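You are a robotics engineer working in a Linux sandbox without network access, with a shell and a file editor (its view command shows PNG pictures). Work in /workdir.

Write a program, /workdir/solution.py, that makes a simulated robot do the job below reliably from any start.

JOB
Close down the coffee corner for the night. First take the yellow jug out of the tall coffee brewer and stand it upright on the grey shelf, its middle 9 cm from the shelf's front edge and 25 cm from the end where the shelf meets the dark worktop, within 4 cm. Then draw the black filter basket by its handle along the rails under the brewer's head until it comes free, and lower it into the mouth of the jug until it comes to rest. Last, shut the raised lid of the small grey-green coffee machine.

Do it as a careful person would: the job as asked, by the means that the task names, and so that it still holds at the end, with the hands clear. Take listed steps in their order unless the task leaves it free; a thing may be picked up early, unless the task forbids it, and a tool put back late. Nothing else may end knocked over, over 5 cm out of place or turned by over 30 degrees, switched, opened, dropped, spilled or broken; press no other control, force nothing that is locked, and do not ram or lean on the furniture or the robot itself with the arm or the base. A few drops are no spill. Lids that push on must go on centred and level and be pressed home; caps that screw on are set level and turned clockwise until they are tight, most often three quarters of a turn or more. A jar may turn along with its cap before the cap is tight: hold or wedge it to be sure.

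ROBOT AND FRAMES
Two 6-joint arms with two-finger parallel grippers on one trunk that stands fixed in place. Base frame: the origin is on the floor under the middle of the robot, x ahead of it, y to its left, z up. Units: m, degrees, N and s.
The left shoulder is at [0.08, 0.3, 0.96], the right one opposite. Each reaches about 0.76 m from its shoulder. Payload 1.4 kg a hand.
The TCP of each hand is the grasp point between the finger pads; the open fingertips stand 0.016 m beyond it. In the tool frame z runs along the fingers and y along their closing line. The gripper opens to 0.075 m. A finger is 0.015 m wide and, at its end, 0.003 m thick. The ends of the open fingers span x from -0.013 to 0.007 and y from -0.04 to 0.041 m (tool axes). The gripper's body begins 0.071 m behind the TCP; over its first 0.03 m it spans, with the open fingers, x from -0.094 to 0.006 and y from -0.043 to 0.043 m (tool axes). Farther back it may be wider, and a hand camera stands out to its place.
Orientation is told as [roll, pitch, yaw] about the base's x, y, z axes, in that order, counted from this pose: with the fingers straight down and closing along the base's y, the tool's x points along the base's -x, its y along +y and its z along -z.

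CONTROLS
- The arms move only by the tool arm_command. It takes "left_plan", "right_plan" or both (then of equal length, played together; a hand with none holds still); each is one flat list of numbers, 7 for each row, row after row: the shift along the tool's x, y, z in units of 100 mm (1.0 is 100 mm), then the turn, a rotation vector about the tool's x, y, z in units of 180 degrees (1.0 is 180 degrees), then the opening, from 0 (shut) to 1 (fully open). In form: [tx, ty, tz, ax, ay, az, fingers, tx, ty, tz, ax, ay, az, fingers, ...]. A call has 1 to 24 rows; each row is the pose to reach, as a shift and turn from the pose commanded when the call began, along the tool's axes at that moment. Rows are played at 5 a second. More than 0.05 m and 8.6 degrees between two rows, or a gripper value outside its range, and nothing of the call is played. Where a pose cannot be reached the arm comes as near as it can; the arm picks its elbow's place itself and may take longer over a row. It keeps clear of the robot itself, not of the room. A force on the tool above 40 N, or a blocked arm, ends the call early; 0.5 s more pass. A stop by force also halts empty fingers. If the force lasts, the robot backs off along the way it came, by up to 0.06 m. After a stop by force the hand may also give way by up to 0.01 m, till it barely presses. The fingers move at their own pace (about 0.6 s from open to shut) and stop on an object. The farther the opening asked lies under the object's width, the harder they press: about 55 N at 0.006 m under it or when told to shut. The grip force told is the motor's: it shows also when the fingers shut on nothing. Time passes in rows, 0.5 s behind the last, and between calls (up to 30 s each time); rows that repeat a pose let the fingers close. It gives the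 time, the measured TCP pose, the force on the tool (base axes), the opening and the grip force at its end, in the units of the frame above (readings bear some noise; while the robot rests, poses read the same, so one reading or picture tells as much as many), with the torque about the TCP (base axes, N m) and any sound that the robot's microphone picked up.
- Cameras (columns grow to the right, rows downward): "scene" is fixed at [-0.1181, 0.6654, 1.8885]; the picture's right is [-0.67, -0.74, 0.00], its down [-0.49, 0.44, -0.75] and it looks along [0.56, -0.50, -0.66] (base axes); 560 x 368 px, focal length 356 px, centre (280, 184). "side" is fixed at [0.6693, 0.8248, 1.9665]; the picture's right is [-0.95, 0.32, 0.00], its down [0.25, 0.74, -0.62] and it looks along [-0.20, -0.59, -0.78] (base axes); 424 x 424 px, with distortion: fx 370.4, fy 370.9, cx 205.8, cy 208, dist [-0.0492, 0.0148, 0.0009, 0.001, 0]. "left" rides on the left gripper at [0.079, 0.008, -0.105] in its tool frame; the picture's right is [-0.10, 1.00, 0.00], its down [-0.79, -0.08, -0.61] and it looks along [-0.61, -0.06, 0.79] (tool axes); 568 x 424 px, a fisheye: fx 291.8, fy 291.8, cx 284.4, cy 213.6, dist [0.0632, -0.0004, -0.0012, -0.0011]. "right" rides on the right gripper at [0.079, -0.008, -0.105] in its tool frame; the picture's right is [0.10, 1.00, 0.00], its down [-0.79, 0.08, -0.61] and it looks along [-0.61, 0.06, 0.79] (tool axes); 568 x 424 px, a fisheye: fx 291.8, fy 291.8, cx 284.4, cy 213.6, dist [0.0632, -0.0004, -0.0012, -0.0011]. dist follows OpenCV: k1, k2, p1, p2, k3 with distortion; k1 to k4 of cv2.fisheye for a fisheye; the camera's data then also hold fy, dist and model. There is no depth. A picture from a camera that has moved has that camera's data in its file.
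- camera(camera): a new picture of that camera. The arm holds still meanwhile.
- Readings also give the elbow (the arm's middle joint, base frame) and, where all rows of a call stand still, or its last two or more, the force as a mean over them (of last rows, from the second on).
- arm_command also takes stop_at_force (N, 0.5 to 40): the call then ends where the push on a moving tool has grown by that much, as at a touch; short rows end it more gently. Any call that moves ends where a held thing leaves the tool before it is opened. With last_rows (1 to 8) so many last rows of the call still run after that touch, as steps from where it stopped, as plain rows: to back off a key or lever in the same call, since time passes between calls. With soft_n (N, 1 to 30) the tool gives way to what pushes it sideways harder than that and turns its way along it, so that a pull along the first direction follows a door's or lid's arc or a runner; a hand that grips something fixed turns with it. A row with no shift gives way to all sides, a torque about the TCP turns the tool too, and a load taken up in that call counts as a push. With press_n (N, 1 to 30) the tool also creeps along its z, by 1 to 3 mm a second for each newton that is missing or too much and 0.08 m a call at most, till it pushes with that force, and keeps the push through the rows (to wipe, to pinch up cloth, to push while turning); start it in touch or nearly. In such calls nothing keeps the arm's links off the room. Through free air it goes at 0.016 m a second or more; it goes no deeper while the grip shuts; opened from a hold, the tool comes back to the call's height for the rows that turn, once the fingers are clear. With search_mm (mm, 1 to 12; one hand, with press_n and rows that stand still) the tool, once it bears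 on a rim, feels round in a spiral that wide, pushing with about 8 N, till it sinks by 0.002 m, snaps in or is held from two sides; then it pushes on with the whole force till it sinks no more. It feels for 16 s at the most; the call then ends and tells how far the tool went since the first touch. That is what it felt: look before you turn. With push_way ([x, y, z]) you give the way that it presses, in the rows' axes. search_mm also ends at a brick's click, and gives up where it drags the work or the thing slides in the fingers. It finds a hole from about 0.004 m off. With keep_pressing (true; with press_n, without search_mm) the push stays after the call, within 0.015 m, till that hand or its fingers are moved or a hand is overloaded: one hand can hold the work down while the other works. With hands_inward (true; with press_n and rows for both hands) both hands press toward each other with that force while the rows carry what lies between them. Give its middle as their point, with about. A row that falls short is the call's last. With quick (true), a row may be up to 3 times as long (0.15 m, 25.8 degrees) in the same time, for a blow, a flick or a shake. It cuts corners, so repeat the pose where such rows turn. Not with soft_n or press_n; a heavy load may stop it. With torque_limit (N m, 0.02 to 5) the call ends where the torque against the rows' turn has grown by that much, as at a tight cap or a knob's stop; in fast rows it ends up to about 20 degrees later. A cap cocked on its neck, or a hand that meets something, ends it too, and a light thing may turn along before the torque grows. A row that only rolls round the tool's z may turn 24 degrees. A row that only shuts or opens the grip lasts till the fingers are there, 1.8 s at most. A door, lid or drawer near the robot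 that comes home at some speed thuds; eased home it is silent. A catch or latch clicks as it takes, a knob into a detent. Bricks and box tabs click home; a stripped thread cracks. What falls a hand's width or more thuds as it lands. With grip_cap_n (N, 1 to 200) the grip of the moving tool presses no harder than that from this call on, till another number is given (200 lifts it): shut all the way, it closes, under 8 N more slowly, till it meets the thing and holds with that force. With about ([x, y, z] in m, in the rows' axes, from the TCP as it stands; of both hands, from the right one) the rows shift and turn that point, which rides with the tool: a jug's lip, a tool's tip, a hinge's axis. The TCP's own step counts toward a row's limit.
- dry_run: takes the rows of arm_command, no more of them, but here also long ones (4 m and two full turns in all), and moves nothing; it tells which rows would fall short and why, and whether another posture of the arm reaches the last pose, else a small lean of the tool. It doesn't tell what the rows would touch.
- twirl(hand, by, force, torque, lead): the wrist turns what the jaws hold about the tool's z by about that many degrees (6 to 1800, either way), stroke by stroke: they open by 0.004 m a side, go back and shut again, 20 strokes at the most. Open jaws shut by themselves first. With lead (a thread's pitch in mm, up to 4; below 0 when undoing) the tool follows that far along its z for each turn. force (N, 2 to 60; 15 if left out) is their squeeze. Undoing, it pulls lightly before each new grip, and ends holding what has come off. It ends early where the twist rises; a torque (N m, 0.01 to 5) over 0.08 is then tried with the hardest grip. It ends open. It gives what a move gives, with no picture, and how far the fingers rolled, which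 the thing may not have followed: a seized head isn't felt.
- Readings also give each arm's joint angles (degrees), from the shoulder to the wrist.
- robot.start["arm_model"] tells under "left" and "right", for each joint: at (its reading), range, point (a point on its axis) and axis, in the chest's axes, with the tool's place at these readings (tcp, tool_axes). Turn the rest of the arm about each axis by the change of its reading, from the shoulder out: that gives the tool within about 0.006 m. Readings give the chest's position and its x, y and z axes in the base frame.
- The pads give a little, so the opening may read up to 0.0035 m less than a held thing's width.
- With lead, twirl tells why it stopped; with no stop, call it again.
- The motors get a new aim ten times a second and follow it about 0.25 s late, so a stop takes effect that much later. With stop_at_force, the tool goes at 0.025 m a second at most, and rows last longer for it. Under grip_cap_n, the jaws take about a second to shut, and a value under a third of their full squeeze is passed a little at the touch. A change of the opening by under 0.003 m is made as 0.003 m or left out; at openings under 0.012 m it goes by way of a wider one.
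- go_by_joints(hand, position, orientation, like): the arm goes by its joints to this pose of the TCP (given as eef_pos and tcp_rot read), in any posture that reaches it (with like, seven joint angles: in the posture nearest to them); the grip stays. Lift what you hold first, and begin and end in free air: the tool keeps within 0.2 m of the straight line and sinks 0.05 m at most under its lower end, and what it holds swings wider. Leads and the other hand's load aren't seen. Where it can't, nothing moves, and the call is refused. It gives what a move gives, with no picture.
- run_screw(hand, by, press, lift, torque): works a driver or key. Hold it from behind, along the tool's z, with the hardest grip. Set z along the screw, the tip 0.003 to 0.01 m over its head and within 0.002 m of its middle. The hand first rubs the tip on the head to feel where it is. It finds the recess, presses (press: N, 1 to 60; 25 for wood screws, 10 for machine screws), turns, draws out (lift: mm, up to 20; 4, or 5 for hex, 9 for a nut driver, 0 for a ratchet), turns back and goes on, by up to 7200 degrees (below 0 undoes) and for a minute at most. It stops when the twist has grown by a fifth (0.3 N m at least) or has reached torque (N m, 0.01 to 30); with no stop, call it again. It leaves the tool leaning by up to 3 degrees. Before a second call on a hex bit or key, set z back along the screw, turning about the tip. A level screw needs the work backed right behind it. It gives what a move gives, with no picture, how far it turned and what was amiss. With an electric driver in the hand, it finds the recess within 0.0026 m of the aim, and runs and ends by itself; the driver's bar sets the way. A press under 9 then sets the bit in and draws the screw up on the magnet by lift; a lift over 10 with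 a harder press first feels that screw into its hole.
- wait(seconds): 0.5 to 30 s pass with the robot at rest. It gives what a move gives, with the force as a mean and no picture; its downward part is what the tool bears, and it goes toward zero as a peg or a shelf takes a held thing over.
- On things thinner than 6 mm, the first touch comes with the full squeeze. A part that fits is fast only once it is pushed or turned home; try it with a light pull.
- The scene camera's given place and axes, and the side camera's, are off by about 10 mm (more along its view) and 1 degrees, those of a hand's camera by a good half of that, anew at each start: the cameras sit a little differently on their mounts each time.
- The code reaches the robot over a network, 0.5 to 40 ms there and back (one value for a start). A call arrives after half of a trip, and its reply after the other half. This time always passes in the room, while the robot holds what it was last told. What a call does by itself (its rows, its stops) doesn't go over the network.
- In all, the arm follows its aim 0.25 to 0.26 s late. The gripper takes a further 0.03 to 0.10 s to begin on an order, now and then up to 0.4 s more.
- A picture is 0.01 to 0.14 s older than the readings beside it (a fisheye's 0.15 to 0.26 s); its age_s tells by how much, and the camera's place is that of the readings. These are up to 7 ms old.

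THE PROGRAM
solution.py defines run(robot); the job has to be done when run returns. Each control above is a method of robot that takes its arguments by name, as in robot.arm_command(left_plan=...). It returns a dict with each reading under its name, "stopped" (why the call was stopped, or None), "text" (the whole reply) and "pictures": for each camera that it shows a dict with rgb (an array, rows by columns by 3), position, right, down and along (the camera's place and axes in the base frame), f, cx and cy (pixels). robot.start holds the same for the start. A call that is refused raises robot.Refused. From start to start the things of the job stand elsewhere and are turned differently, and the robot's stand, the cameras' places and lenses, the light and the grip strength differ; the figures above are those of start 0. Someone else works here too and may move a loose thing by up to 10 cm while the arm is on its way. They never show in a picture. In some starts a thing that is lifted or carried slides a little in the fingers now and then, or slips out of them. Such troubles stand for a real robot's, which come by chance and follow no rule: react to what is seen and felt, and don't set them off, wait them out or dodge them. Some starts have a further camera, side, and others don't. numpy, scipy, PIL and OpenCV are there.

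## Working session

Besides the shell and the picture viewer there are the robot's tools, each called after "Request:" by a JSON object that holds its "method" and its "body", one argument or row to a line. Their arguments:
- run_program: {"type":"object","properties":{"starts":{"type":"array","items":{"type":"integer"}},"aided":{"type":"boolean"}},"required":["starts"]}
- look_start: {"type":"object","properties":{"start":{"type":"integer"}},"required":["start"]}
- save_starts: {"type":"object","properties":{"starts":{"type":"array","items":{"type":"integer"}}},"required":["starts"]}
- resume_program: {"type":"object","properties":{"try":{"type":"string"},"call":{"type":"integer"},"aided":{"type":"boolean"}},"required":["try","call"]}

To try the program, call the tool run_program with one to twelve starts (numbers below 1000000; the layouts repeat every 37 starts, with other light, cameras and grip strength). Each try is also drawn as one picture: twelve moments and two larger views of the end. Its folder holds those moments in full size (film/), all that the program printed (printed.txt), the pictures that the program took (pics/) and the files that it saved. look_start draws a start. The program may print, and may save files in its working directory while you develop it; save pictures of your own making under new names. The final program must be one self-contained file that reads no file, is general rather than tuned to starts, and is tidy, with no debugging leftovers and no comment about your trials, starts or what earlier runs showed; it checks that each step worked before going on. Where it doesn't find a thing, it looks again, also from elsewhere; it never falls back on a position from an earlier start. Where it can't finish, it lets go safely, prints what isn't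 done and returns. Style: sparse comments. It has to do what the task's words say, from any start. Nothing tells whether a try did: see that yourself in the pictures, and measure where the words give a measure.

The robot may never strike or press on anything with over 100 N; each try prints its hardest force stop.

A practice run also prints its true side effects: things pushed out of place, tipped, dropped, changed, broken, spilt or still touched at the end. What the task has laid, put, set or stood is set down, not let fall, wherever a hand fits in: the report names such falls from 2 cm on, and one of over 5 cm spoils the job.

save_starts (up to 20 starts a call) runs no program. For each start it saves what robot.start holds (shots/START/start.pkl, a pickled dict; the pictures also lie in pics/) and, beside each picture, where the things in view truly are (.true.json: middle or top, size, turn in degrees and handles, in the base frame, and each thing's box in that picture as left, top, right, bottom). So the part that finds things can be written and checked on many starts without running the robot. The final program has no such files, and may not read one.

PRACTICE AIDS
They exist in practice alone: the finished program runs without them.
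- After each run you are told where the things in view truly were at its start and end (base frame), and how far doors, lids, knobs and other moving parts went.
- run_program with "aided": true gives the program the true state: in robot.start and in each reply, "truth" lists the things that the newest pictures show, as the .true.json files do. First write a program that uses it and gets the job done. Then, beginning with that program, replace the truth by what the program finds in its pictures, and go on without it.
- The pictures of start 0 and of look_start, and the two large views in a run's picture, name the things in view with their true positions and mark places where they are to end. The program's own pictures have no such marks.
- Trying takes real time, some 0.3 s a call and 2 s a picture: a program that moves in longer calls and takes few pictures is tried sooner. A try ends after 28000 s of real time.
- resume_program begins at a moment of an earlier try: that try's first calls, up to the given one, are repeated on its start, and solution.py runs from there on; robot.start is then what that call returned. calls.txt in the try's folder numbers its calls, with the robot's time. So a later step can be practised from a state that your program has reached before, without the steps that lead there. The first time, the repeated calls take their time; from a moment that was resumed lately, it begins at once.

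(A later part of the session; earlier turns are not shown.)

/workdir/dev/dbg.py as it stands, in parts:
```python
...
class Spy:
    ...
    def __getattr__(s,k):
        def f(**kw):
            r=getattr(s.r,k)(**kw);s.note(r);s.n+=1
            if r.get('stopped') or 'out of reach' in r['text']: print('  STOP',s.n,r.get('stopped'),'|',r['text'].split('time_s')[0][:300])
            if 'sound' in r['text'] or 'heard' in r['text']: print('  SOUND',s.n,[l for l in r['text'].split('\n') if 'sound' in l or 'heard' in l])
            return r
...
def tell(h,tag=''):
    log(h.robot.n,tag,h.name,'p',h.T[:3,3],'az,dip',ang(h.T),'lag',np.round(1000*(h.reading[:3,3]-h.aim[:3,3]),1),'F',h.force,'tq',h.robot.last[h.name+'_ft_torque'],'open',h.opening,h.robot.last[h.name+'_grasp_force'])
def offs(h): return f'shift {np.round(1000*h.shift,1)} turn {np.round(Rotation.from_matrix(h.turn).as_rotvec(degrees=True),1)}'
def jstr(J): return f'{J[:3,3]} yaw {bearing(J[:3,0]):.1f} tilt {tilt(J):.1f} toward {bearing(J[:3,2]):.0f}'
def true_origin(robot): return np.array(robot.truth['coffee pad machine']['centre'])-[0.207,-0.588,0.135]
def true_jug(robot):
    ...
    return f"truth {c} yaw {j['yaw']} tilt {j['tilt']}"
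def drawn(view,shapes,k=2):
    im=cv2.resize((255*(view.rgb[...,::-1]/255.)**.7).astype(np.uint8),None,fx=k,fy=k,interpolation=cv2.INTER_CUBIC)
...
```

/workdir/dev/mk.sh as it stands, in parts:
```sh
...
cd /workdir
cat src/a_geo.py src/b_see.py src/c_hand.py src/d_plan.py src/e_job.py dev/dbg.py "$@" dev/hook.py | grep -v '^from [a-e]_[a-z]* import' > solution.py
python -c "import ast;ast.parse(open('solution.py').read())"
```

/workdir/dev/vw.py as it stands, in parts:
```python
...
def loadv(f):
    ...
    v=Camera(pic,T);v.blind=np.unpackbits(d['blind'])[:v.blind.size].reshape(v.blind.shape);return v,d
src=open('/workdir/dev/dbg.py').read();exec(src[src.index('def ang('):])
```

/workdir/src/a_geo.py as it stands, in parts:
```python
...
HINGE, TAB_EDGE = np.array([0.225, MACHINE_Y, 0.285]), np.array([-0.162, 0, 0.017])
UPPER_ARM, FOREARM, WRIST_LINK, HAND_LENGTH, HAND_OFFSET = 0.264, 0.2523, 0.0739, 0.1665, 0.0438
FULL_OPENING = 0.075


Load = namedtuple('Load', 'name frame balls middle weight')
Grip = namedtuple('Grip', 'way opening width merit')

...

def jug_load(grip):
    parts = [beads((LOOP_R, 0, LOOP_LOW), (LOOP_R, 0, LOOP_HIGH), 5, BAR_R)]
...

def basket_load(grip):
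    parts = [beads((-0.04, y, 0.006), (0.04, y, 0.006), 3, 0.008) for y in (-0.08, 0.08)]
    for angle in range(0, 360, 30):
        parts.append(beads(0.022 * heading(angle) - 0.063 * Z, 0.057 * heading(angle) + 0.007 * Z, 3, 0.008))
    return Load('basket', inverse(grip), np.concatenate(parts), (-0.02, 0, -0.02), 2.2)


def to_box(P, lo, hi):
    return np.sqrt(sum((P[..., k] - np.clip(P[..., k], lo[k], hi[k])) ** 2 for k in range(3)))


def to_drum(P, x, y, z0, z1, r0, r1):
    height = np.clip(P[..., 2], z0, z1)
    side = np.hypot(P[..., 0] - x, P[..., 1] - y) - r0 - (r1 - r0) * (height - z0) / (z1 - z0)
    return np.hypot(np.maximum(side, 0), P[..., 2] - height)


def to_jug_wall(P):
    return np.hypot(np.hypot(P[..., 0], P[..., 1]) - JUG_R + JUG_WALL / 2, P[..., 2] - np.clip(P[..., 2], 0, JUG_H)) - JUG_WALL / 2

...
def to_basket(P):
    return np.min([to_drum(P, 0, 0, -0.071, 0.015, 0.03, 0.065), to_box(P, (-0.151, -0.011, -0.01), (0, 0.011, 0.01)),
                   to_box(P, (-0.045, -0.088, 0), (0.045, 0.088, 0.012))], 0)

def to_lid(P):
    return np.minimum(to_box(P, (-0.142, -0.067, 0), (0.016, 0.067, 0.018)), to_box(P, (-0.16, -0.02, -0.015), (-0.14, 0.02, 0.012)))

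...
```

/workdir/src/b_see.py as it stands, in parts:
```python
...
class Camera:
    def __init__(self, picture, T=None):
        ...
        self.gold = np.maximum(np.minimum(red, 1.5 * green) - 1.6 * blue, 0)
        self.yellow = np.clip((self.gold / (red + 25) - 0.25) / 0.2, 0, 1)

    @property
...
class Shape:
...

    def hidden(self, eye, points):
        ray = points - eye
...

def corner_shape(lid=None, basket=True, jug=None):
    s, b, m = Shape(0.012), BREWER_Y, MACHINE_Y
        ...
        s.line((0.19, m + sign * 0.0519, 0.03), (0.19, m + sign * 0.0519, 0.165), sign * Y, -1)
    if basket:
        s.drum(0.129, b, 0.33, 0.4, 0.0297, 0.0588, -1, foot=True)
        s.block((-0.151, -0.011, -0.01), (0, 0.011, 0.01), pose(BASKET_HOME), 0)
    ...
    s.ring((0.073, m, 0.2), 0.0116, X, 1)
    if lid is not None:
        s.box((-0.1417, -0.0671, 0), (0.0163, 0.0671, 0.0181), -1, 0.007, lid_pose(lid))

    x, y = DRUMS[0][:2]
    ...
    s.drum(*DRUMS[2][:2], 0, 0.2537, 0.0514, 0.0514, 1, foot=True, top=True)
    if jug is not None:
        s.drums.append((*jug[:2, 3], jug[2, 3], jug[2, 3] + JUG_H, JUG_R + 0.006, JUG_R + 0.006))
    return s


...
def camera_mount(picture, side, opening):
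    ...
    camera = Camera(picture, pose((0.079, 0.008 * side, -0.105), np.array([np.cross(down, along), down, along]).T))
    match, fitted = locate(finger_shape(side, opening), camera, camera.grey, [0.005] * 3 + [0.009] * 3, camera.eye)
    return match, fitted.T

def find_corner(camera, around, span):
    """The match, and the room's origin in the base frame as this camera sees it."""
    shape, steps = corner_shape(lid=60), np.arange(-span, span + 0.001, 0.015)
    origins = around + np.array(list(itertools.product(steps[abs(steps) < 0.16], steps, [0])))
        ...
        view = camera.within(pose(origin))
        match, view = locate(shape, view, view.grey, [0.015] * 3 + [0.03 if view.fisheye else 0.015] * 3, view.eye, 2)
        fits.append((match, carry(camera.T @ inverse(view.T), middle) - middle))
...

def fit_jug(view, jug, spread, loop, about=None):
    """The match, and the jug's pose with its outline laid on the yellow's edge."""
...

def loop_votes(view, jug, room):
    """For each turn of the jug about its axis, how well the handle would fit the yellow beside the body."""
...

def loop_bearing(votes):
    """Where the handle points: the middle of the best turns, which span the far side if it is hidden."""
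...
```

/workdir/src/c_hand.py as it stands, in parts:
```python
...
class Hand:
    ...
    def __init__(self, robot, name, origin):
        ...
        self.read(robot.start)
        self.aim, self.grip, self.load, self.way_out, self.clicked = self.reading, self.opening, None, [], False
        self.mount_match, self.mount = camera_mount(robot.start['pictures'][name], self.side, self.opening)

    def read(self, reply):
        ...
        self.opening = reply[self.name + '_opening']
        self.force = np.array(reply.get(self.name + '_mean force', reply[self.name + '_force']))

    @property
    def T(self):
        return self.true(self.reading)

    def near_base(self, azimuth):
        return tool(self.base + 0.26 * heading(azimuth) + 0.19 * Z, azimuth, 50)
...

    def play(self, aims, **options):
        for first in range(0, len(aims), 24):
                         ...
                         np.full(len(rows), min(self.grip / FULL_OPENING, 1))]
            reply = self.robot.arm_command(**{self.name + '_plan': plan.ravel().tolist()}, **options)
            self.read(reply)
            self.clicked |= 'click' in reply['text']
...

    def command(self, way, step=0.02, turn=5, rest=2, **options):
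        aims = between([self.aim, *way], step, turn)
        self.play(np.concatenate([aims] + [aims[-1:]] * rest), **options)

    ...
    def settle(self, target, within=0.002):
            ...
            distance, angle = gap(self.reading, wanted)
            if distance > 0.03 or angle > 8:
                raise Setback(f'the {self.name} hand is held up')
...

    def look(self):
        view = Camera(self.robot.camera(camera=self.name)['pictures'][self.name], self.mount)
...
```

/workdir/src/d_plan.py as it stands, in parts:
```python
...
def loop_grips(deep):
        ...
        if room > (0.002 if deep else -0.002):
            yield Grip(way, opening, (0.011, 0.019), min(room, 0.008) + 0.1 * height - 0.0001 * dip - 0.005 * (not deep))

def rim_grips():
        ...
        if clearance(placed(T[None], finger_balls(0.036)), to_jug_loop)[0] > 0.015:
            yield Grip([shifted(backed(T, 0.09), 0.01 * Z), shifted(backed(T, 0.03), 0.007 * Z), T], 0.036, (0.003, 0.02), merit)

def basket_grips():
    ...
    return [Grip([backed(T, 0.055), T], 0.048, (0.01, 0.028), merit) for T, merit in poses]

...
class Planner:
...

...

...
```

View /workdir/dev/m.png

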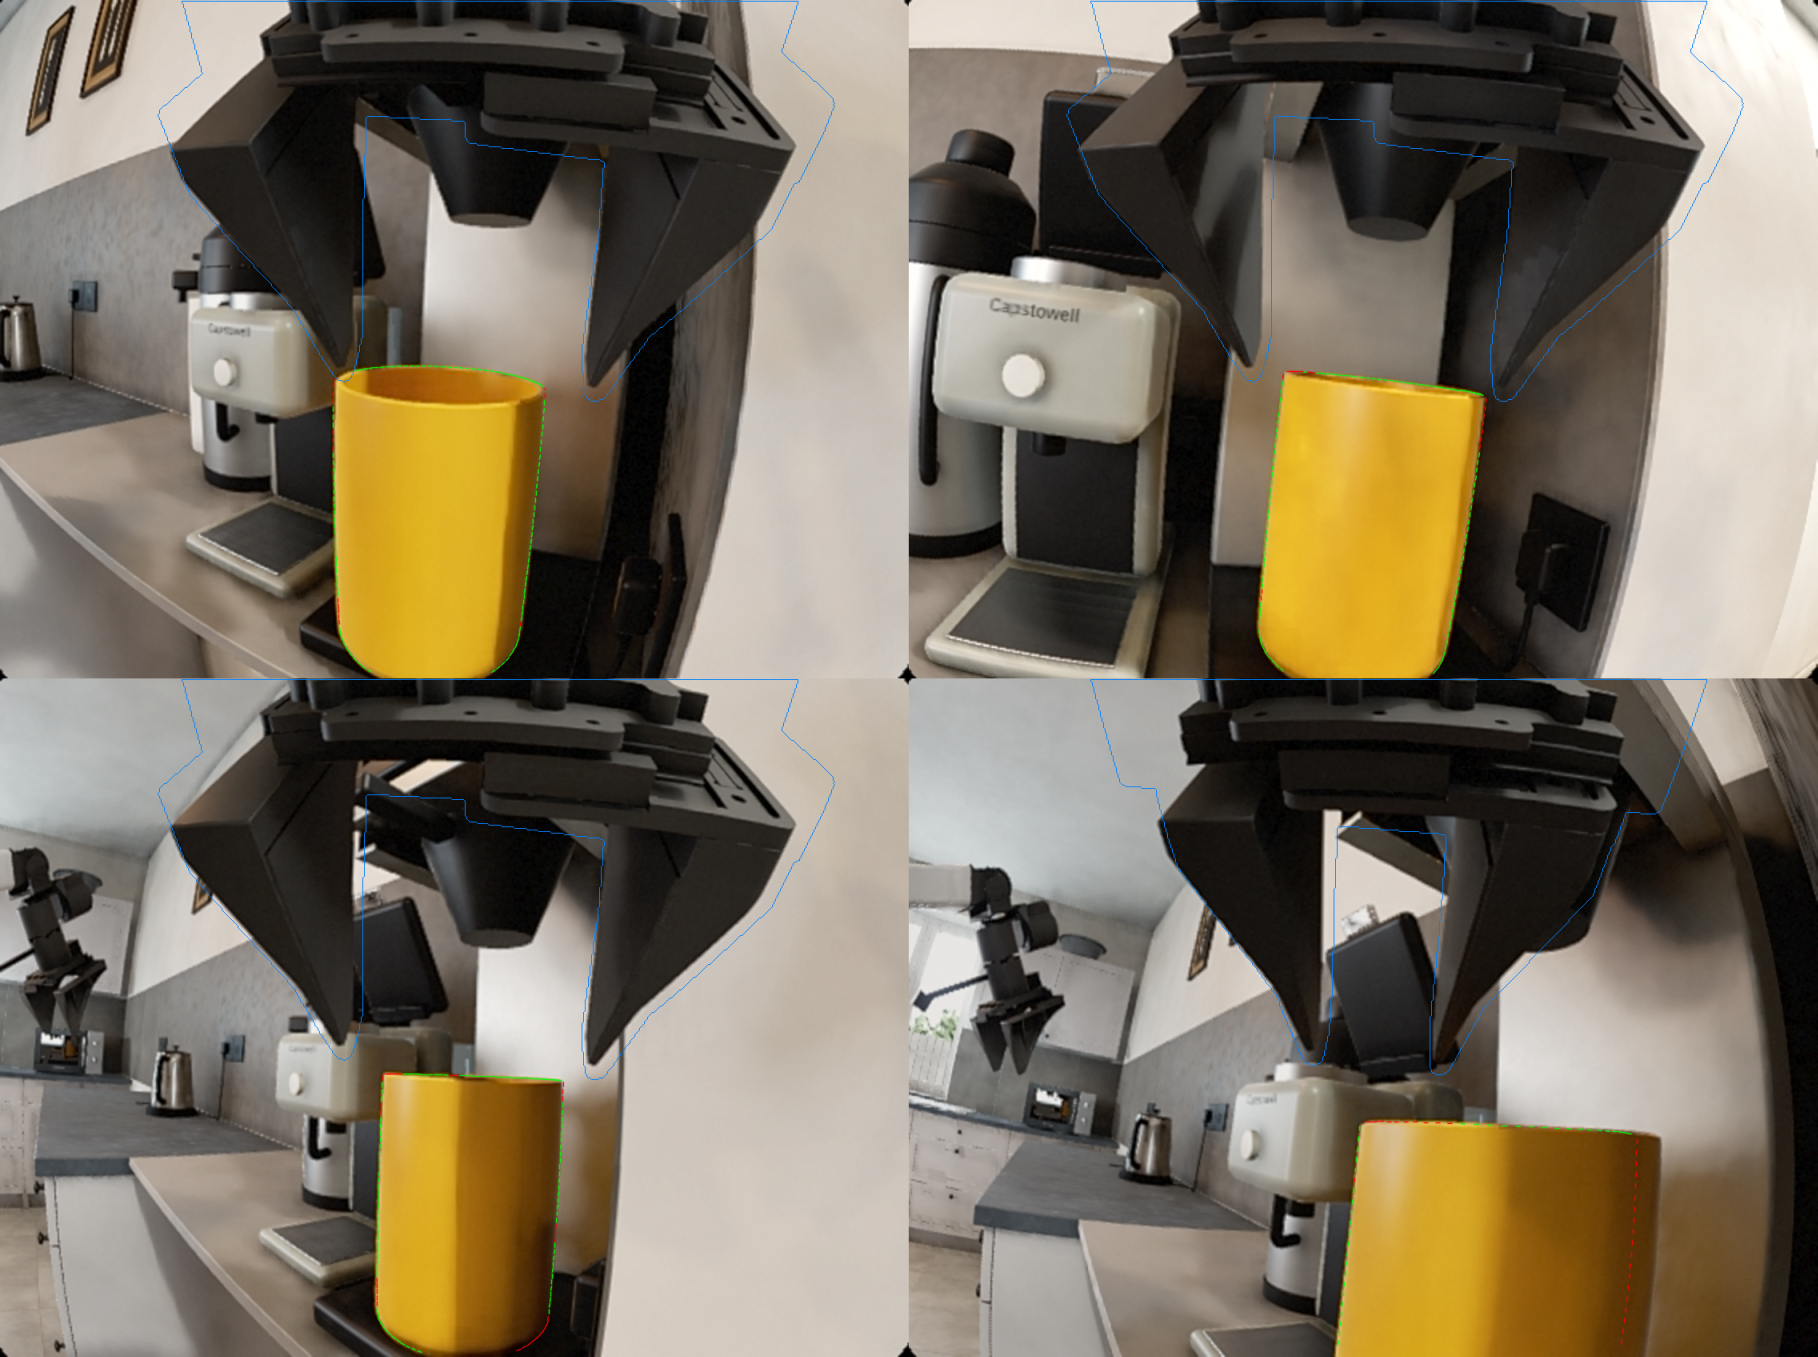

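```bash
cd /workdir; cp -r src dev/src_old; python - <<'E'
import re
def sub(f,a,b,n=1):
    s=open(f).read();assert a in s,(f,a);open(f,'w').write(s.replace(a,b,n))
A,B,C,D='src/a_geo.py','src/b_see.py','src/c_hand.py','src/d_plan.py'
sub(A,"Load = namedtuple('Load', 'name frame balls middle weight')\nGrip = namedtuple('Grip', 'way opening width merit')",
"Load = namedtuple('Load', 'names frame balls middle weight')\nGrip = namedtuple('Grip', 'part way opening width merit')")
sub(A,"FULL_OPENING = 0.075\n\n","FULL_OPENING = 0.075\n")
s=open(A).read()
i,j=s.index('def jug_load'),s.index('def to_box')
s=s[:i]+'''def basket_load(grip):
    parts = [beads((-0.046, y, 0.006), (0.046, y, 0.006), 3, 0.008) for y in (-0.078, 0.078)]
    for angle in range(0, 360, 30):
        parts.append(beads(0.022 * heading(angle) - 0.063 * Z, 0.057 * heading(angle) + 0.007 * Z, 3, 0.008))
    return Load(('basket',), inverse(grip), np.concatenate(parts), (-0.02, 0, -0.02), 2.2)


def jug_load(grip, basket=None):
    parts = [beads((LOOP_R, 0, LOOP_LOW), (LOOP_R, 0, LOOP_HIGH), 5, BAR_R)]
    for angle in range(0, 360, 20):
        side = (JUG_R - 0.008) * heading(angle)
        parts.append(beads(side + 0.008 * Z, side + (JUG_H - 0.008) * Z, 4, 0.008))
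    if basket is None:
        return Load(('jug',), inverse(grip), np.concatenate(parts), (0.005, 0, 0.08), 3.1)
    parts.append(placed(basket[None], np.r_[basket_load(grip).balls, beads(-0.14 * X, -0.07 * X, 4, 0.012)])[0])
    return Load(('jug', 'basket'), inverse(grip), np.concatenate(parts), (0, 0, 0.12), 5.3)


'''+s[j:]
s=s.replace("to_box(P, (-0.045, -0.088, 0), (0.045, 0.088, 0.012))], 0)","to_box(P, (-0.054, -0.085, 0), (0.054, 0.085, 0.012))], 0)")
open(A,'w').write(s)

sub(B,"""        self.yellow = np.clip((self.gold / (red + 25) - 0.25) / 0.2, 0, 1)
""","""        self.purity = self.gold / (red + 25)
        self.yellow = np.clip((self.purity - 0.25) / 0.2, 0, 1)
""")
sub(B,"""    def hidden(self, eye, points):""","""    def behind(self, jug=None, basket=None):
        \"\"\"Lets the jug and the basket, at these poses, hide a part of the shape.\"\"\"
        if jug is not None:
            x, y, z = carry(jug, JUG_H * Z)
            self.drums.append((x, y, z - JUG_H, z + 0.003, JUG_R + 0.005, JUG_R + 0.005))
        if basket is not None:
            x, y, z = basket[:3, 3]
            self.drums.append((x, y, z - 0.074, z + 0.014, 0.032, 0.068))
            self.block(*centred(0, -0.054, 0.054, 0.085, 0, 0.012), basket, -0.002)
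            self.block(*centred(0, -0.151, 0, 0.011, -0.01, 0.01), basket, -0.002)
        return self

    def hidden(self, eye, points):""")
sub(B,"def corner_shape(lid=None, basket=True, jug=None):","def corner_shape(lid, basket_in):")
sub(B,"""    if basket:
        s.drum(0.129, b, 0.33, 0.4, 0.0297, 0.0588, -1, foot=True)""","""    if basket_in:
        s.drum(*BASKET_HOME[:2], 0.33, 0.4, 0.0297, 0.0588, -1, foot=True)""")
sub(B,"""    if lid is not None:
        s.box((-0.1417, -0.0671, 0), (0.0163, 0.0671, 0.0181), -1, 0.007, lid_pose(lid))
""","""    s.box(*LID_BOX, -1, 0.007, lid_pose(lid))
""")
sub(A,"UPPER_ARM, FOREARM,","LID_BOX = (-0.1417, -0.0671, 0), (0.0163, 0.0671, 0.0181)\nUPPER_ARM, FOREARM,")
sub(A,"to_box(P, (-0.142, -0.067, 0), (0.016, 0.067, 0.018))","to_box(P, *LID_BOX)")
sub(B,"""    if jug is not None:
        s.drums.append((*jug[:2, 3], jug[2, 3], jug[2, 3] + JUG_H, JUG_R + 0.006, JUG_R + 0.006))
    return s
""","    return s\n")
sub(B,"""    match, fitted = locate(finger_shape(side, opening), camera, camera.grey, [0.005] * 3 + [0.009] * 3, camera.eye)
    return match, fitted.T""","""    return locate(finger_shape(side, opening), camera, camera.grey, [0.005] * 3 + [0.009] * 3, camera.eye)[1].T""")
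sub(B,"corner_shape(lid=60)","corner_shape(60, True)")
sub(B,"[0.03 if view.fisheye else 0.015] * 3","[0.015] * 3")
sub(B,"[0.015] * 3 + [0.015] * 3","[0.015] * 6")
s=open(B).read()
i,j=s.index('def fit_jug'),s.index('YAWS = ')
s=s[:i]+'''def basket_shape(ears):
    s = Shape(0.004, plain=True)
    s.drum(0, 0, -0.071, 0.011, 0.0297, 0.0638, -1, foot=True, top=True)
    s.block(*centred(0, -0.151, -0.056, 0.01, -0.01, 0.008), inset=-0.002)
    for y in (-0.072, 0.072):
        ear = centred(y, -0.053, 0.053, 0.0105, 0.003, 0.009)
        if ears:
            s.box(*ear, -1)
        else:
            s.block(*ear)
    return s


def fit(shape, view, image, frame, spread, about):
    """The match, and the pose near the given one at which a thing's outline lies on the image's edges."""
    match, fitted = locate(shape, view.within(frame), image, spread, about, 2)
    return match, view.T @ inverse(fitted.T)


def fit_jug(view, jug, spread, loop=False, about=JUG_H / 2 * Z, basket=None):
    shape = jug_shape(loop).behind(basket=None if basket is None else inverse(jug) @ basket)
    return fit(shape, view, view.gold, jug, spread, about)


def fit_basket(view, basket, spread, ears=True, about=np.zeros(3), jug=None):
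    shape = basket_shape(ears).behind(jug=None if jug is None else inverse(basket) @ jug)
    return fit(shape, view, view.grey, basket, spread, about)


def lid_angle(view, expected):
    """The lid's angle; the expected one unless another fits the picture clearly better."""
    angles, maps, scores = np.r_[expected, 0:96:2], edge_maps(view.grey, 3), []
    for angle in angles:
        shape = Shape(0.005, plain=True)
        shape.box(*LID_BOX, -1, 0.007, lid_pose(angle))
        _, uv, normal, shade = shape.seen(view)
        scores.append(len(uv) and len(uv) * (edge_support(maps, uv, normal, shade) - 0.25))
    return angles[np.argmax(scores)] if max(scores) > scores[0] + 6 else expected


'''+s[j:]
i,j=s.index('def loop_votes'),s.index('def loop_bearing')
s=s[:i]+'''def loop_votes(view, foot, room):
    """For each turn of the jug, how well a handle there would fit thin yellow bars beside the body."""
    spots = [(LOOP_R, 0, z) for z in np.linspace(LOOP_LOW + 0.005, LOOP_HIGH - 0.005, 8)]
    spots += [(x, 0, z) for z in (LOOP_LOW, LOOP_HIGH) for x in (0.08, 0.09, 0.1)]
    points = foot + np.array([spots @ rot(Z, yaw).T for yaw in YAWS])
    across = unit(np.cross(Z, foot - view.eye))
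    outward = np.sign((points - foot) @ across)[..., None] * across
    outward[:, 8:11], outward[:, 11:] = -Z, Z
    body = Shape(1, plain=True)
    body.drums.append((*foot - 0.003 * Z, foot[2] + JUG_H + 0.003, JUG_R + 0.003, JUG_R + 0.003))
    uv, next_to = view.project(points), view.project(points + 0.018 * outward)
    usable = view.shows(uv) & ~body.hidden(view.eye, points) & ~room.hidden(view.eye, points)
    contrast = np.clip((view.pick(view.purity, uv) - view.pick(view.purity, next_to)) / 0.2, 0, 1)
    return np.sum(usable * (2 * np.minimum(view.pick(view.yellow, uv), contrast) - 1), 1)


'''+s[j:]
open(B,'w').write(s)

sub(C,"""        self.aim, self.grip, self.load, self.way_out, self.clicked = self.reading, self.opening, None, [], False
        self.mount_match, self.mount = camera_mount""","""        self.aim, self.grip, self.load, self.clicked = self.reading, self.opening, None, False
        self.mount = camera_mount""")
sub(C,"""        self.force = np.array(reply.get(self.name + '_mean force', reply[self.name + '_force']))
""","")
sub(C,"def play(self, aims, **options):","def play(self, aims):")
sub(C,"""            reply = self.robot.arm_command(**{self.name + '_plan': plan.ravel().tolist()}, **options)
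""","""            try:
                reply = self.robot.arm_command(**{self.name + '_plan': plan.ravel().tolist()})
            except self.robot.Refused as refusal:
                raise Setback(f'the {self.name} arm would not move ({refusal})')
""")
sub(C,"rest=2, **options):","rest=2):")
sub(C,"[aims[-1:]] * rest), **options)","[aims[-1:]] * rest))")
sub(C,"if distance > 0.03 or angle > 8:","if distance > 0.04 or angle > 9:")
sub(C,"""    def look(self):""","""    def holds(self, grip):
        return self.grip == 0 and grip.width[0] < self.opening < grip.width[1]

    def look(self):""")
sub(C,"""    def near_base(""","""    @property
    def held(self):
        return self.T @ self.load.frame

    def near_base(""")
sub(D,"yield Grip(way, opening,","yield Grip('loop', way, opening,")
sub(D,"yield Grip([shifted","yield Grip('rim', [shifted")
sub(D,"return [Grip([backed","return [Grip('handle', [backed")
sub(D,"name not in (touching, load and load.name):","name not in (*touching, *(load.names if load else ())):")
s=open(D).read()
s=s.replace("touching=None","touching=()").replace("touching=name)","touching=(name,))").replace("touching=load.name)","touching=load.names)")
open(D,'w').write(s)
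E
cat > src/e_job.py <<'E'
from d_plan import *

STANDING = [0.006, 0.006, 0.001, 0.004, 0.004, 0.1]
HELD = [0.004, 0.004, 0.006, 0.05, 0.05, 0.05]
DRAWN = BASKET_HOME - 0.148 * X
HOVER = 0.115
FORCES = (12, 20, 28, 34, 40)


def persist(step, tries):
    for left in reversed(range(tries)):
        try:
            return step()
        except Setback as trouble:
            if not left:
                raise
            print(f'Trying again, as {trouble}.')


class Job(Planner):
    def __init__(self, robot):
        cameras = [Camera(picture) for name, picture in robot.start['pictures'].items() if name in ('scene', 'side')]
        origin = max((find_corner(camera, np.array([0.43, 0.56, SHELF_HEIGHT]), 0.3) for camera in cameras), key=lambda fit: fit[0])[1]
        origin[2] = SHELF_HEIGHT
        super().__init__([Hand(robot, name, origin) for name in ('left', 'right')])
        self.busy, self.lodged = None, None

    def room(self):
        basket_in = self.basket is not None and norm(self.basket[:3, 3] - BASKET_HOME) < 0.006
        return corner_shape(self.lid, basket_in).behind(self.jug, None if basket_in else self.basket)

    def see(self, hand):
        return hand.align(hand.look(), self.room())[1]

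    def get_bearings(self):
        for hand in self.hands:
            hand.move(shifted(hand.T, (-0.02, 0, 0.07)), step=0.03, rest=0)
            for aside in (0, 15, -15):
                hand.move(hand.near_base(bearing((0.15, -0.62, 0) - hand.base) + aside), step=0.03, turn=7)
                match, view = hand.align(hand.look(), self.room(), (0.02, 0.03))
                if match > 0.48:
                    break
            else:
                raise Setback('the coffee corner is not to be seen')
            self.lid = lid_angle(view, self.lid)
            hand.move(self.home(hand), step=0.035, turn=8, rest=0)

    def go(self, hand, goal):
        """Takes an empty hand to a pose in free air, once the other is out of the way."""
        if self.busy not in (None, hand):
            self.park()
        way = self.route(hand, goal)
        if way is None:
            raise Setback(f'the {hand.name} hand has no free way')
        self.busy = hand
        hand.move(*way, step=0.03, turn=7)

    def park(self):
        if self.busy:
            self.go(self.busy, self.home(self.busy))
            self.busy = None

    def grasp(self, hand, frame, grip):
        for T in frame @ np.array(grip.way):
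            hand.move(T, step=0.012)
            hand.settle(T)
        hand.set_grip(0)
        if not hand.holds(grip):
            raise Setback(f'the fingers missed the {grip.part}')

    def let_go(self, hand, grip):
        hand.load = None
        hand.set_grip(grip.opening)
        way = between(hand.T @ inverse(grip.way[-1]) @ np.array(grip.way[::-1]), 0.012)
        way = way[np.cumprod(hand.room_left(way) > 1) > 0]
        if len(way):
            hand.move(*way, step=0.016)

    def bear(self, hand, frames, step=0.016, turn=4, within=None):
        """Takes what is held through these poses of its own."""
        way = np.array(frames) @ inverse(hand.load.frame)
        hand.move(*way, step=step, turn=turn)
        if within:
            hand.settle(way[-1], within)

    def set_down(self, hand, frame):
        """Lowers what is held till the hand no longer sags under it; gives its pose."""
        T, load = frame @ inverse(hand.load.frame), hand.load
        hand.move(T, step=0.005, rest=0)
        hand.load = None
        try:
            for _ in range(4):
                hand.move(T, step=0.004, turn=1)
                sag = T[2, 3] - hand.T[2, 3]
                if sag < 0.006:
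                    return hand.T @ load.frame
                T = shifted(T, -sag * Z)
        finally:
            hand.load = load
        raise Setback(f'the {load.names[0]} finds no support')

    def note_jug(self, foot, yaw):
        self.jug = pose((*foot[:2], ground(foot)), rot(Z, yaw))
        if self.lodged is not None:
            self.basket = self.jug @ self.lodged

    def vantages(self, place):
        hands = sorted(self.hands, key=lambda hand: norm(hand.base - place))
        for azimuth, distance in ((20, 0.2), (-20, 0.2), (-40, 0.24), (40, 0.24), (0, 0.26)):
            poses = [tool((*place[:2], 0.1 + 0.004 * dip) - distance * heading(azimuth), azimuth, dip) for dip in (42, 35, 28)]
            free = ((hand, T) for hand in hands for T in poses if self.strain(hand, T[None], FULL_OPENING)[0] < 0.4)
            yield from itertools.islice(free, 1)

    def sight_jug(self, view, around):
        """Where the foot of the standing jug is, if the picture shows it."""
        jug = pose(spot_jug(view, around, 0.2)[1])
        match, jug = fit_jug(view, jug, [0.008, 0.008, 0.001, 0.004, 0.004, 0.001], basket=None if self.lodged is None else shifted(self.basket, jug[:3, 3] - self.jug[:3, 3]))
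        return jug[:3, 3] if match > 0.45 else None

    def survey(self):
        """Finds the standing jug from two sides, and from more while its handle stays out of sight."""
        places = [np.array([0.12, BREWER_Y, 0]), JUG_GOAL]
        if self.jug is not None:
            places.sort(key=lambda place: norm(place - self.jug[:3, 3]))
        for place in places:
            feet, votes = [], 0
            for hand, T in self.vantages(place):
                hand.grip = FULL_OPENING
                self.go(hand, T)
                view = self.see(hand)
                foot = self.sight_jug(view, place)
                if foot is None:
                    continue
                if feet and norm(foot - feet[-1]) > 0.015:
                    feet = []
                feet.append(foot)
                votes = votes + loop_votes(view, foot, corner_shape(self.lid, False))
                self.note_jug(np.mean(feet, 0), loop_bearing(votes))
                if len(feet) > 1 and votes.max() > 5:
                    break
            if feet:
                return
        raise Setback('the jug is not to be found standing')

    def refit_jug(self, view, loop):
        match, jug = fit_jug(view, self.jug, STANDING, loop, basket=None if self.lodged is None else self.basket)
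        distance, angle = gap(jug, self.jug)
        if match < 0.4 or distance > 0.02 or angle > 20:
            raise Setback('the jug is not where it was')
        self.note_jug(jug[:3, 3], bearing(jug[:3, 0]))

    def feel_jug(self, hand, grip):
        """Learns from a picture how the jug sits in the hand."""
        if not hand.holds(grip):
            raise Setback('the jug has slipped out')
        basket = None if self.lodged is None else hand.held @ self.lodged
        match, jug = fit_jug(hand.look(), hand.held, HELD, about=inverse(hand.load.frame)[:3, 3], basket=basket)
        if match > 0.42:
            hand.load = hand.load._replace(frame=inverse(hand.T) @ jug)

    def jug_load(self, grip):
        return jug_load(grip, self.lodged)

    def plan_jug(self):
        """A carry to the goal if a hand can make it; else a turn of the jug that brings its handle to the front."""
        foot, deep = self.jug[:3, 3], list(loop_grips(True))
        corners = [foot + 0.015 * Z, JUG_GOAL + 0.03 * Z, JUG_GOAL + 0.015 * Z]
        if foot[1] < MACHINE_Y:
            corners[1:1] = (-0.04, 0.3 * foot[1] + 0.7 * (BREWER_Y + 0.03), 0.06), (-0.04, -0.5, 0.06)
        _, hand, grip, frames = self.best_carry('jug', self.usable_grips('jug', deep, 0.012, 5), self.jug_load, strung(*corners))
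        if hand:
            aim = JUG_GOAL - 0.013 * frames[-1][:3, 0] - frames[-1][:3, 3]
            return hand, grip, frames[:-1] + [shifted(frames[-1], aim * [1, 1, 0])]
        spots = [(0.045, BREWER_Y + 0.005, 0), (0.07, BREWER_Y + 0.005, 0)] if foot[1] < MACHINE_Y else [JUG_GOAL] * 2
        out, rest = np.array(spots) + (foot[2] + 0.007) * Z
        places = np.r_[strung(foot + 0.007 * Z, out, step=0.02), [out] * 9, [rest] * 2]
        choices = self.usable_grips('jug', [*deep, *loop_grips(False), *rim_grips()], 0.004, 20)
        _, hand, grip, frames = self.best_carry('jug', choices, self.jug_load, places, lambda yaw: 0.1 * np.maximum(abs(wrap(yaw - 150)) - 15, 0))
        if hand:
            return hand, grip, frames
        raise Setback('no hand can get at the jug')

    def stand_jug(self, hand, frame):
        self.note_jug(frame[:3, 3], bearing(frame[:3, 0]))
        self.set_down(hand, self.jug)

    def move_jug(self):
        hand, grip, frames = self.plan_jug()
        hand.grip = grip.opening
        self.go(hand, self.jug @ grip.way[0])
        self.refit_jug(self.see(hand), grip.part == 'loop')
        frames.insert(0, shifted(self.jug, (frames[0][2, 3] - self.jug[2, 3]) * Z))
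        try:
            self.grasp(hand, self.jug, grip)
            hand.load = self.jug_load(inverse(self.jug) @ hand.T)
            self.feel_jug(hand, grip)
            self.bear(hand, frames[:1], 0.005, 1, within=0.006)
            for leg in (frames[1:6], frames[6:-3], frames[-3:]):
                self.feel_jug(hand, grip)
                self.bear(hand, leg)
            self.feel_jug(hand, grip)
            self.stand_jug(hand, frames[-1])
        except Setback:
            if hand.load and hand.holds(grip):
                reached = np.argmin([np.dot(gap(hand.held, frame), (1, 0.002)) for frame in frames])
                way = frames[reached::-1] if reached < len(frames) - 6 else frames[reached:]
                self.bear(hand, way)
                self.stand_jug(hand, way[-1])
            elif hand.load:
                self.note_jug(hand.held[:3, 3], bearing(hand.held[:3, 0]))
            raise
        finally:
            self.let_go(hand, grip)

    def jug_error(self):
        """How far the jug's middle, taken between its axis and its handle, is from the goal."""
        return norm(carry(self.jug, 0.013 * X) - JUG_GOAL)

    def shelve_jug(self, within=0.018):
        for _ in range(5):
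            self.survey()
            if self.jug_error() < within:
                return
            self.move_jug()
        raise Setback('the jug does not get to its place')

    def plan_basket(self):
        low, mouth = DRAWN - 0.04 * Z, carry(self.jug, JUG_H * Z)

        def can_draw(hand, grip):
            poses = between([pose(p) @ grip.way[-1] for p in (self.basket[:3, 3], DRAWN, low)], 0.01)
            return np.isfinite(self.strain(hand, poses, 0.02, touching=('basket',))).all()

        choices = [choice for choice in self.usable_grips('basket', basket_grips(), 0.004, 40) if can_draw(*choice[1:])]
        places = strung(low, (-0.04, -0.65, 0.33), (-0.02, -0.45, 0.32), mouth + HOVER * Z)
        descent = strung(mouth + HOVER * Z, mouth + 0.012 * Z)
        _, hand, grip, frames = self.best_carry('basket', choices[:6] + choices[-3:], basket_load, np.r_[places, descent])
        if not hand:
            raise Setback('no hand can carry the basket')
        return hand, grip, [pose(low)] + frames[:len(places)], frames[-1][:3, :3]

    def refit_basket(self, view):
        match, basket = fit_basket(view, self.basket, [0.02, 0.002, 0.002, 0.01, 0.01, 0.01], ears=False)
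        if match < 0.35:
            raise Setback('the basket is not to be seen in its rails')
        self.basket = pose((min(basket[0, 3], BASKET_HOME[0]), *BASKET_HOME[1:]))

    def feel_basket(self, hand, grip, view):
        """Learns from a picture how the basket sits in the hand."""
        if not hand.holds(grip):
            raise Setback('the basket has slipped out')
        match, basket = fit_basket(view, hand.held, [0.005, 0.002, 0.002, 0.03, 0.05, 0.03], about=inverse(hand.load.frame)[:3, 3], jug=self.jug)
        if match > 0.42:
            hand.load = hand.load._replace(frame=inverse(hand.T) @ basket)

    def draw_basket(self, hand, grip):
        self.grasp(hand, self.basket, grip)
        hand.load = basket_load(inverse(self.basket) @ hand.T)
        try:
            self.bear(hand, [pose(DRAWN)], 0.008)
            self.feel_basket(hand, grip, hand.look())
        finally:
            self.basket = pose((min(hand.held[0, 3], BASKET_HOME[0]), *BASKET_HOME[1:]))
        self.bear(hand, [pose(DRAWN)], 0.008, within=0.005)
        self.basket = None

    def watch_jug(self, hand):
        """The idle hand looks whether the jug still stands where it did."""
        for aside in (25, 45):
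            hand.move(hand.near_base(bearing(JUG_GOAL - hand.base) + aside * hand.side), step=0.03, turn=7)
            foot = self.sight_jug(self.see(hand), self.jug[:3, 3])
            if foot is not None:
                break
        hand.move(self.home(hand), step=0.035, turn=8, rest=0)
        if foot is None:
            raise Setback('the jug is not to be seen on the shelf')
        if norm(foot - self.jug[:3, 3]) > 0.015:
            self.note_jug(foot, bearing(self.jug[:3, 0]))

    def lower_basket(self, hand, grip, turn):
        def above(height):
            return pose(carry(self.jug, (JUG_H + height) * Z), turn)

        self.bear(hand, [above(HOVER)])
        self.watch_jug(self.other(hand))
        self.basket = hand.held
        self.feel_basket(hand, grip, self.see(hand))
        self.basket = None
        self.bear(hand, [above(HOVER - 0.02)], within=0.006)
        self.bear(hand, [above(0.055)], 0.008)
        view = hand.look()
        self.feel_basket(hand, grip, view)
        match, jug = fit_jug(view, self.jug, [0.008, 0.008, 0.004, 0.01, 0.01, 0.001], about=JUG_H * Z, basket=hand.held)
        if match > 0.45:
            self.note_jug(carry(jug, JUG_H * Z), bearing(self.jug[:3, 0]))
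        self.bear(hand, [above(0.04)], 0.008, within=0.004)
        basket = self.set_down(hand, above(0))
        if gap(basket, above(0.008))[0] > 0.022:
            raise Setback('the basket does not sink into the jug')
        self.lodged = inverse(self.jug) @ above(0.006)
        self.basket = above(0.006)

    def move_basket(self):
        if self.basket is None:
            raise Setback('the basket has been lost')
        hand, grip, frames, turn = self.plan_basket()
        hand.grip = grip.opening
        self.go(hand, self.basket @ grip.way[0])
        self.refit_basket(self.see(hand))
        try:
            self.draw_basket(hand, grip)
            self.bear(hand, frames[:1], 0.008)
            self.bear(hand, frames[1:])
            persist(lambda: self.lower_basket(hand, grip, turn), 3)
        finally:
            self.let_go(hand, grip)

    def lid_way(self, hand, azimuth):
        """Narrow fingers over the lid's tab and down along its arc. They point up a little, more where the reach is short."""
        way = []
        for angle, lift in [(self.lid, 0.014)] + [(angle, -0.003) for angle in np.linspace(self.lid, 0, 9)]:
            edge = carry(lid_pose(angle), TAB_EDGE) + lift * Z
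            poses = np.array([tool(edge, azimuth, dip) @ pose((-0.007, 0, 0.02 - angle / 3000)) for dip in range(-6, -36, -1)])
            way.append(poses[np.argmax(hand.room_left(poses) > 7)])
        return np.array([shifted(way[0], -0.08 * heading(azimuth))] + way)

    def press(self, hand, T, force):
        """Winds the soft arm up against what lies under the fingers and eases off again, all in one call."""
        shares = np.r_[np.linspace(0.1, 1, 10), 1, 1, np.linspace(0.9, 0, 10), 0]
        try:
            hand.play(np.concatenate([hand.commands(T[None], Load((), np.eye(4), None, (0, 0, -0.02), -force * share)) for share in shares]))
        except Setback:
            hand.move(T, step=0.01)

    def shut_lid(self):
        options = []
        for hand, azimuth in itertools.product(self.hands, range(-40, 41, 5)):
            way = self.lid_way(hand, azimuth)
            if self.leeway(hand, way, 0.014, touching=('lid',))[1].min() > 0.022:
                options.append((way[2, 2, 2] + 0.002 * abs(azimuth), hand, azimuth))
        if not options:
            raise Setback('no hand reaches the lid')
        _, hand, azimuth = min(options, key=lambda option: option[0])
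        hand.grip = 0.014
        self.go(hand, self.lid_way(hand, azimuth)[0])
        self.see(hand)
        way, hand.clicked = self.lid_way(hand, azimuth), False
        try:
            hand.move(*way[:2], step=0.012)
            hand.move(*way[2:], step=0.007, turn=2)
            for force in FORCES:
                if not hand.clicked:
                    self.press(hand, way[-1], force)
        finally:
            hand.move(shifted(hand.T, 0.02 * Z), shifted(hand.T, 0.03 * Z - 0.11 * heading(azimuth)), step=0.015)
        self.lid = 0
        self.lid = lid_angle(self.see(hand), 0)
        if self.lid > 6 or not hand.clicked:
            raise Setback('the lid has not latched')


def run(robot):
    undone = ['the jug on its place on the shelf', 'the basket in the jug', 'the lid shut']
    job = None
    try:
        job = Job(robot)
        job.get_bearings()
        persist(job.shelve_jug, 6)
        undone.pop(0)
        persist(job.move_basket, 4)
        persist(lambda: job.shelve_jug(0.024), 3)
        undone.pop(0)
        persist(job.shut_lid, 3)
        undone.pop(0)
    except Setback as trouble:
        print(f'Giving up, as {trouble}. Not done: {"; ".join(undone)}.')
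    if job:
        try:
            persist(job.park, 2)
        except Setback as trouble:
            print(f'The hands are not drawn back, as {trouble}.')
E
cat > dev/hook.py <<'E'
import time,traceback
_run=run
KEEP=True
def _wrap(cls,name,after=None,before=None):
    f=getattr(cls,name)
    def g(s,*a,**k):
        if before: before(s,*a,**k)
        try: r=f(s,*a,**k)
        except Setback as e:
            if cls is Job: log('  !!',name,e)
            raise
        if after: after(s,r,*a,**k)
        return r
    setattr(cls,name,g)
def _lagtell(h,r,way,**k):
    w=getattr(h,'_want',None);h._want=None
    tell(h,('err '+str(np.round(1000*(h.T[:3,3]-w[:3,3]),1))+' %.1f'%gap(h.T,w)[1]) if w is not None else 'trim')
_wrap(Hand,'command',_lagtell)
_wrap(Hand,'move',before=lambda h,*w,**k:setattr(h,'_want',w[-1]))
_wrap(Hand,'set_grip',lambda h,r,o:tell(h,'grip %.3f'%o))
def _al(h,r,view,shape,*a):
    log(h.robot.n,'align',h.name,round(r[0],2),offs(h))
    if KEEP: keep(h.robot,'al_'+h.name,r[1],(shape,np.eye(4),'grey'),hand=h.T,reading=h.reading,mount=h.mount,origin=h.origin)
_wrap(Hand,'align',_al)
_fit=fit
def fit(shape,view,image,frame,spread,about):
    q,J=_fit(shape,view,image,frame,spread,about);jug=image is view.gold
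    log(SPY.n,'  fit','jug' if jug else 'basket',round(q,2),jstr(J),'| was',frame[:3,3],'|',true_of(SPY,jug))
    if KEEP: keep(SPY,'jug' if jug else 'basket',view,(shape,J,'gold' if jug else 'grey'),prior=frame,fit=J,spread=spread,about=about)
    return q,J
_lid=lid_angle
def lid_angle(view,e):
    a=_lid(view,e);log(SPY.n,'  lid',a,'expected',e);return a
def _gd(h,g,F):
    T=F@g.way[-1];return f"{h.name} {g.part} az,dip {ang(T)} roll {T[2,1]:.1f} G {g.way[-1][:3,3]}"
_wrap(Job,'plan_jug',lambda j,r:print('PLAN',_gd(r[0],r[1],j.jug),'-> yaw',round(bearing(r[2][-1][:3,0]))))
_wrap(Job,'plan_basket',lambda j,r:print('PLAN',_gd(r[0],r[1],j.basket),'-> yaw',round(bearing(r[3][:,0]))))
_wrap(Job,'survey',lambda j,r:print('SURVEY',j.jug[:2,3],round(bearing(j.jug[:3,0])),true_of(SPY,1)))
_wrap(Job,'press',lambda j,r,h,T,F:(print if h.clicked else log)('F',F,h.clicked,np.round(1000*(h.T[:3,3]-T[:3,3])),ang(T)))
for _n in [n for n in vars(Job) if n in('grasp','set_down','let_go','move_jug','move_basket','shut_lid','park','get_bearings','lower_basket','draw_basket','watch_jug')]:
    _wrap(Job,_n,before=lambda j,*a,_n=_n,**k:log('--',_n,'t',SPY.last.get('time_s')))
def _save(j,*a,**k):
    for h in j.hands: h.robot=None
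    pickle.dump([[{k:(tuple(v) if isinstance(v,Load) else v) for k,v in vars(h).items()} for h in j.hands],{k:v for k,v in vars(j).items() if k not in('hands','busy','robot')},j.busy and j.busy.name],open(f'state{SPY.n:03d}.pkl','wb'))
    for h in j.hands: h.robot=SPY
for _n in('move_jug','move_basket','shut_lid','survey'): _wrap(Job,_n,before=_save)
def restore(path):
    hs,d,busy=pickle.load(open('/workdir/runs/'+path,'rb'));j=Job.__new__(Job);vars(j).update(d);j.hands=[];j.robot=SPY
    for v in hs:
        h=Hand.__new__(Hand);vars(h).update(v);h.robot=SPY;h.load=h.load and Load(*h.load);j.hands.append(h)
    j.busy=next((h for h in j.hands if h.name==busy),None);SPY.n=int(path[-7:-4]);return j
def run(robot):
    global SPY
    SPY=Spy(robot)
    try: (globals().get('test') or _run)(SPY)
    except Exception: print(traceback.format_exc()[-900:])
E
python - <<'E'
s=open('/workdir/dev/dbg.py').read()
s=s.replace("'F',h.force,'tq',h.robot.last[h.name+'_ft_torque'],","'F',h.robot.last[h.name+'_force'],")
i,j=s.index('def true_origin'),s.index('def drawn')
s=s[:i]+'''def true_origin(robot): return np.array(robot.truth['coffee shelf']['top'])+[-.11,.37,0] if 'coffee pad machine' not in robot.truth else np.array(robot.truth['coffee pad machine']['centre'])-[0.207,-0.588,0.135]
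def true_of(robot,jug):
    j=robot.truth.get('yellow coffee jug' if jug else 'mesh filter basket')
    if not j: return ''
    c=np.array(j['centre'])-true_origin(robot)-(.026*heading(j['yaw'])+.095*Z if jug else -.045*heading(j['yaw']+90)-.028*Z)
    return f"truth {c} yaw {j['yaw']+(0 if jug else 90)} tilt {j['tilt']}"
'''+s[j:]
s=s.replace("print('  STOP',s.n,r.get('stopped'),'|',r['text'].split('time_s')[0][:300])","print('  STOP',s.n,r.get('stopped') or r['text'].split('time_s')[0][:200])")
s=s.replace("print('  SOUND'","(log if 'click' in r['text'] else print)('  SOUND'")
open('/workdir/dev/dbg.py','w').write(s)
E
cat > dev/hv.py <<'E'
from vw import *
for f in sorted(glob.glob('/workdir/runs/01[05]_start*/v*_al_*.pkl')):
    v,d=loadv(f);L=d['truth'].get('coffee pad machine lid',{}).get('now')
    print(f[14:],'lid',L,lid_angle(v,60),lid_angle(v,30),lid_angle(v,0),end=' ')
    j=d['truth'].get('yellow coffee jug')
    if j and int(f[-17:].split('v')[-1][:3] if 'right' in f else f[-16:].split('v')[-1][:3])<17:
        s,foot=spot_jug(v,np.array([.12,BREWER_Y,0]),.2);m,J=fit_jug(v,pose(foot),[0.008, 0.008, 0.001, 0.004, 0.004, 0.001])
        vt=loop_votes(v,J[:3,3],corner_shape(60,False));print(round(m,2),'yaw',j['yaw'],loop_bearing(vt),round(vt.max(),1),end='')
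    print()
E
cd dev; python hv.py
```

```text
010_start26/v003_al_left.pkl lid 60.0 60 58 58 0.73 yaw 5.0 6.0 12.0
010_start26/v007_al_right.pkl lid 60.0 60 64 64 0.85 yaw 5.0 12.0 0.0
010_start26/v010_al_right.pkl lid 60.0 60 62 62 0.79 yaw 5.0 24.0 0.0
010_start26/v012_al_right.pkl lid 60.0 60 60 60 0.76 yaw 5.0 -19.5 0.0
010_start26/v014_al_right.pkl lid 60.0 60 60 60 0.66 yaw 5.0 -40.5 3.4
010_start26/v016_al_right.pkl lid 60.0 60 60 60 0.51 yaw 5.0 -91.5 1.7
010_start9/v003_al_left.pkl lid 60.0 60 60 60 0.63 yaw 91.0 87.0 10.0
010_start9/v007_al_right.pkl lid 60.0 60 62 62 0.85 yaw 91.0 94.5 11.0
010_start9/v010_al_right.pkl lid 60.0 60 62 62 0.74 yaw 91.0 93.0 14.0
010_start9/v012_al_right.pkl lid 60.0 60 60 60 0.78 yaw 91.0 91.5 14.0
010_start9/v015_al_left.pkl lid 60.0 60 60 60 0.75 yaw 91.0 91.5 11.5
010_start9/v034_al_left.pkl lid 60.0 60 62 62 
010_start9/v037_al_right.pkl lid 60.0 60 60 60 
010_start9/v050_al_right.pkl lid 60.0 60 30 0 
010_start9/v064_al_right.pkl lid 60.0 60 60 60 
010_start9/v088_al_right.pkl lid 2.5 2 2 2 
015_start0/v003_al_left.pkl lid 60.0 60 62 62 0.64 yaw 88.0 85.5 12.0
015_start0/v007_al_right.pkl lid 60.0 60 78 78 0.82 yaw 88.0 88.5 12.0
015_start0/v010_al_left.pkl lid 60.0 60 60 60 0 yaw 88.0 -1.5 0.0
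015_start0/v018_al_left.pkl lid -0.0 0 0 0 
015_start16/v003_al_left.pkl lid 60.0 60 62 62 0.87 yaw 176.0 175.5 6.1
015_start16/v007_al_right.pkl lid 60.0 60 60 60 0.82 yaw 176.0 -3.0 0.0
015_start16/v010_al_right.pkl lid 60.0 60 60 60 0 yaw 176.0 -1.5 0.0
015_start16/v021_al_right.pkl lid -0.0 0 0 0 
015_start18/v003_al_left.pkl lid 60.0 60 60 60 0.73 yaw 59.0 58.5 9.0
015_start18/v007_al_right.pkl lid 60.0 60 60 60 0.79 yaw 59.0 54.0 2.0
015_start18/v010_al_left.pkl lid 60.0 60 60 60 0 yaw 59.0 -1.5 0.0
015_start18/v017_al_left.pkl lid -0.0 0 0 0 
015_start21/v003_al_left.pkl lid 60.0 60 60 60 0.57 yaw -96.0 -94.5 8.0
015_start21/v007_al_right.pkl lid 60.0 60 64 64 0.8 yaw -96.0 -94.5 14.0
015_start21/v010_al_right.pkl lid 60.0 60 60 60 0 yaw -96.0 -1.5 0.0
015_start21/v018_al_right.pkl lid -0.0 0 0 0 
015_start3/v003_al_left.pkl lid 60.0 60 62 62 0.61 yaw -76.0 -36.0 0.6
015_start3/v007_al_right.pkl lid 60.0 60 64 64 0.84 yaw -76.0 -75.0 14.0
015_start3/v010_al_right.pkl lid 60.0 60 60 60 0 yaw -76.0 -1.5 0.0
015_start3/v023_al_right.pkl lid -0.0 0 0 0 
015_start9/v003_al_left.pkl lid 60.0 60 60 60 0.65 yaw 91.0 88.5 10.0
015_start9/v007_al_right.pkl lid 60.0 60 62 62 0.84 yaw 91.0 94.5 10.5
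015_start9/v010_al_right.pkl lid 60.0 60 60 60 0 yaw 91.0 -1.5 0.0
015_start9/v024_al_right.pkl lid -0.0 0 0 0 
```

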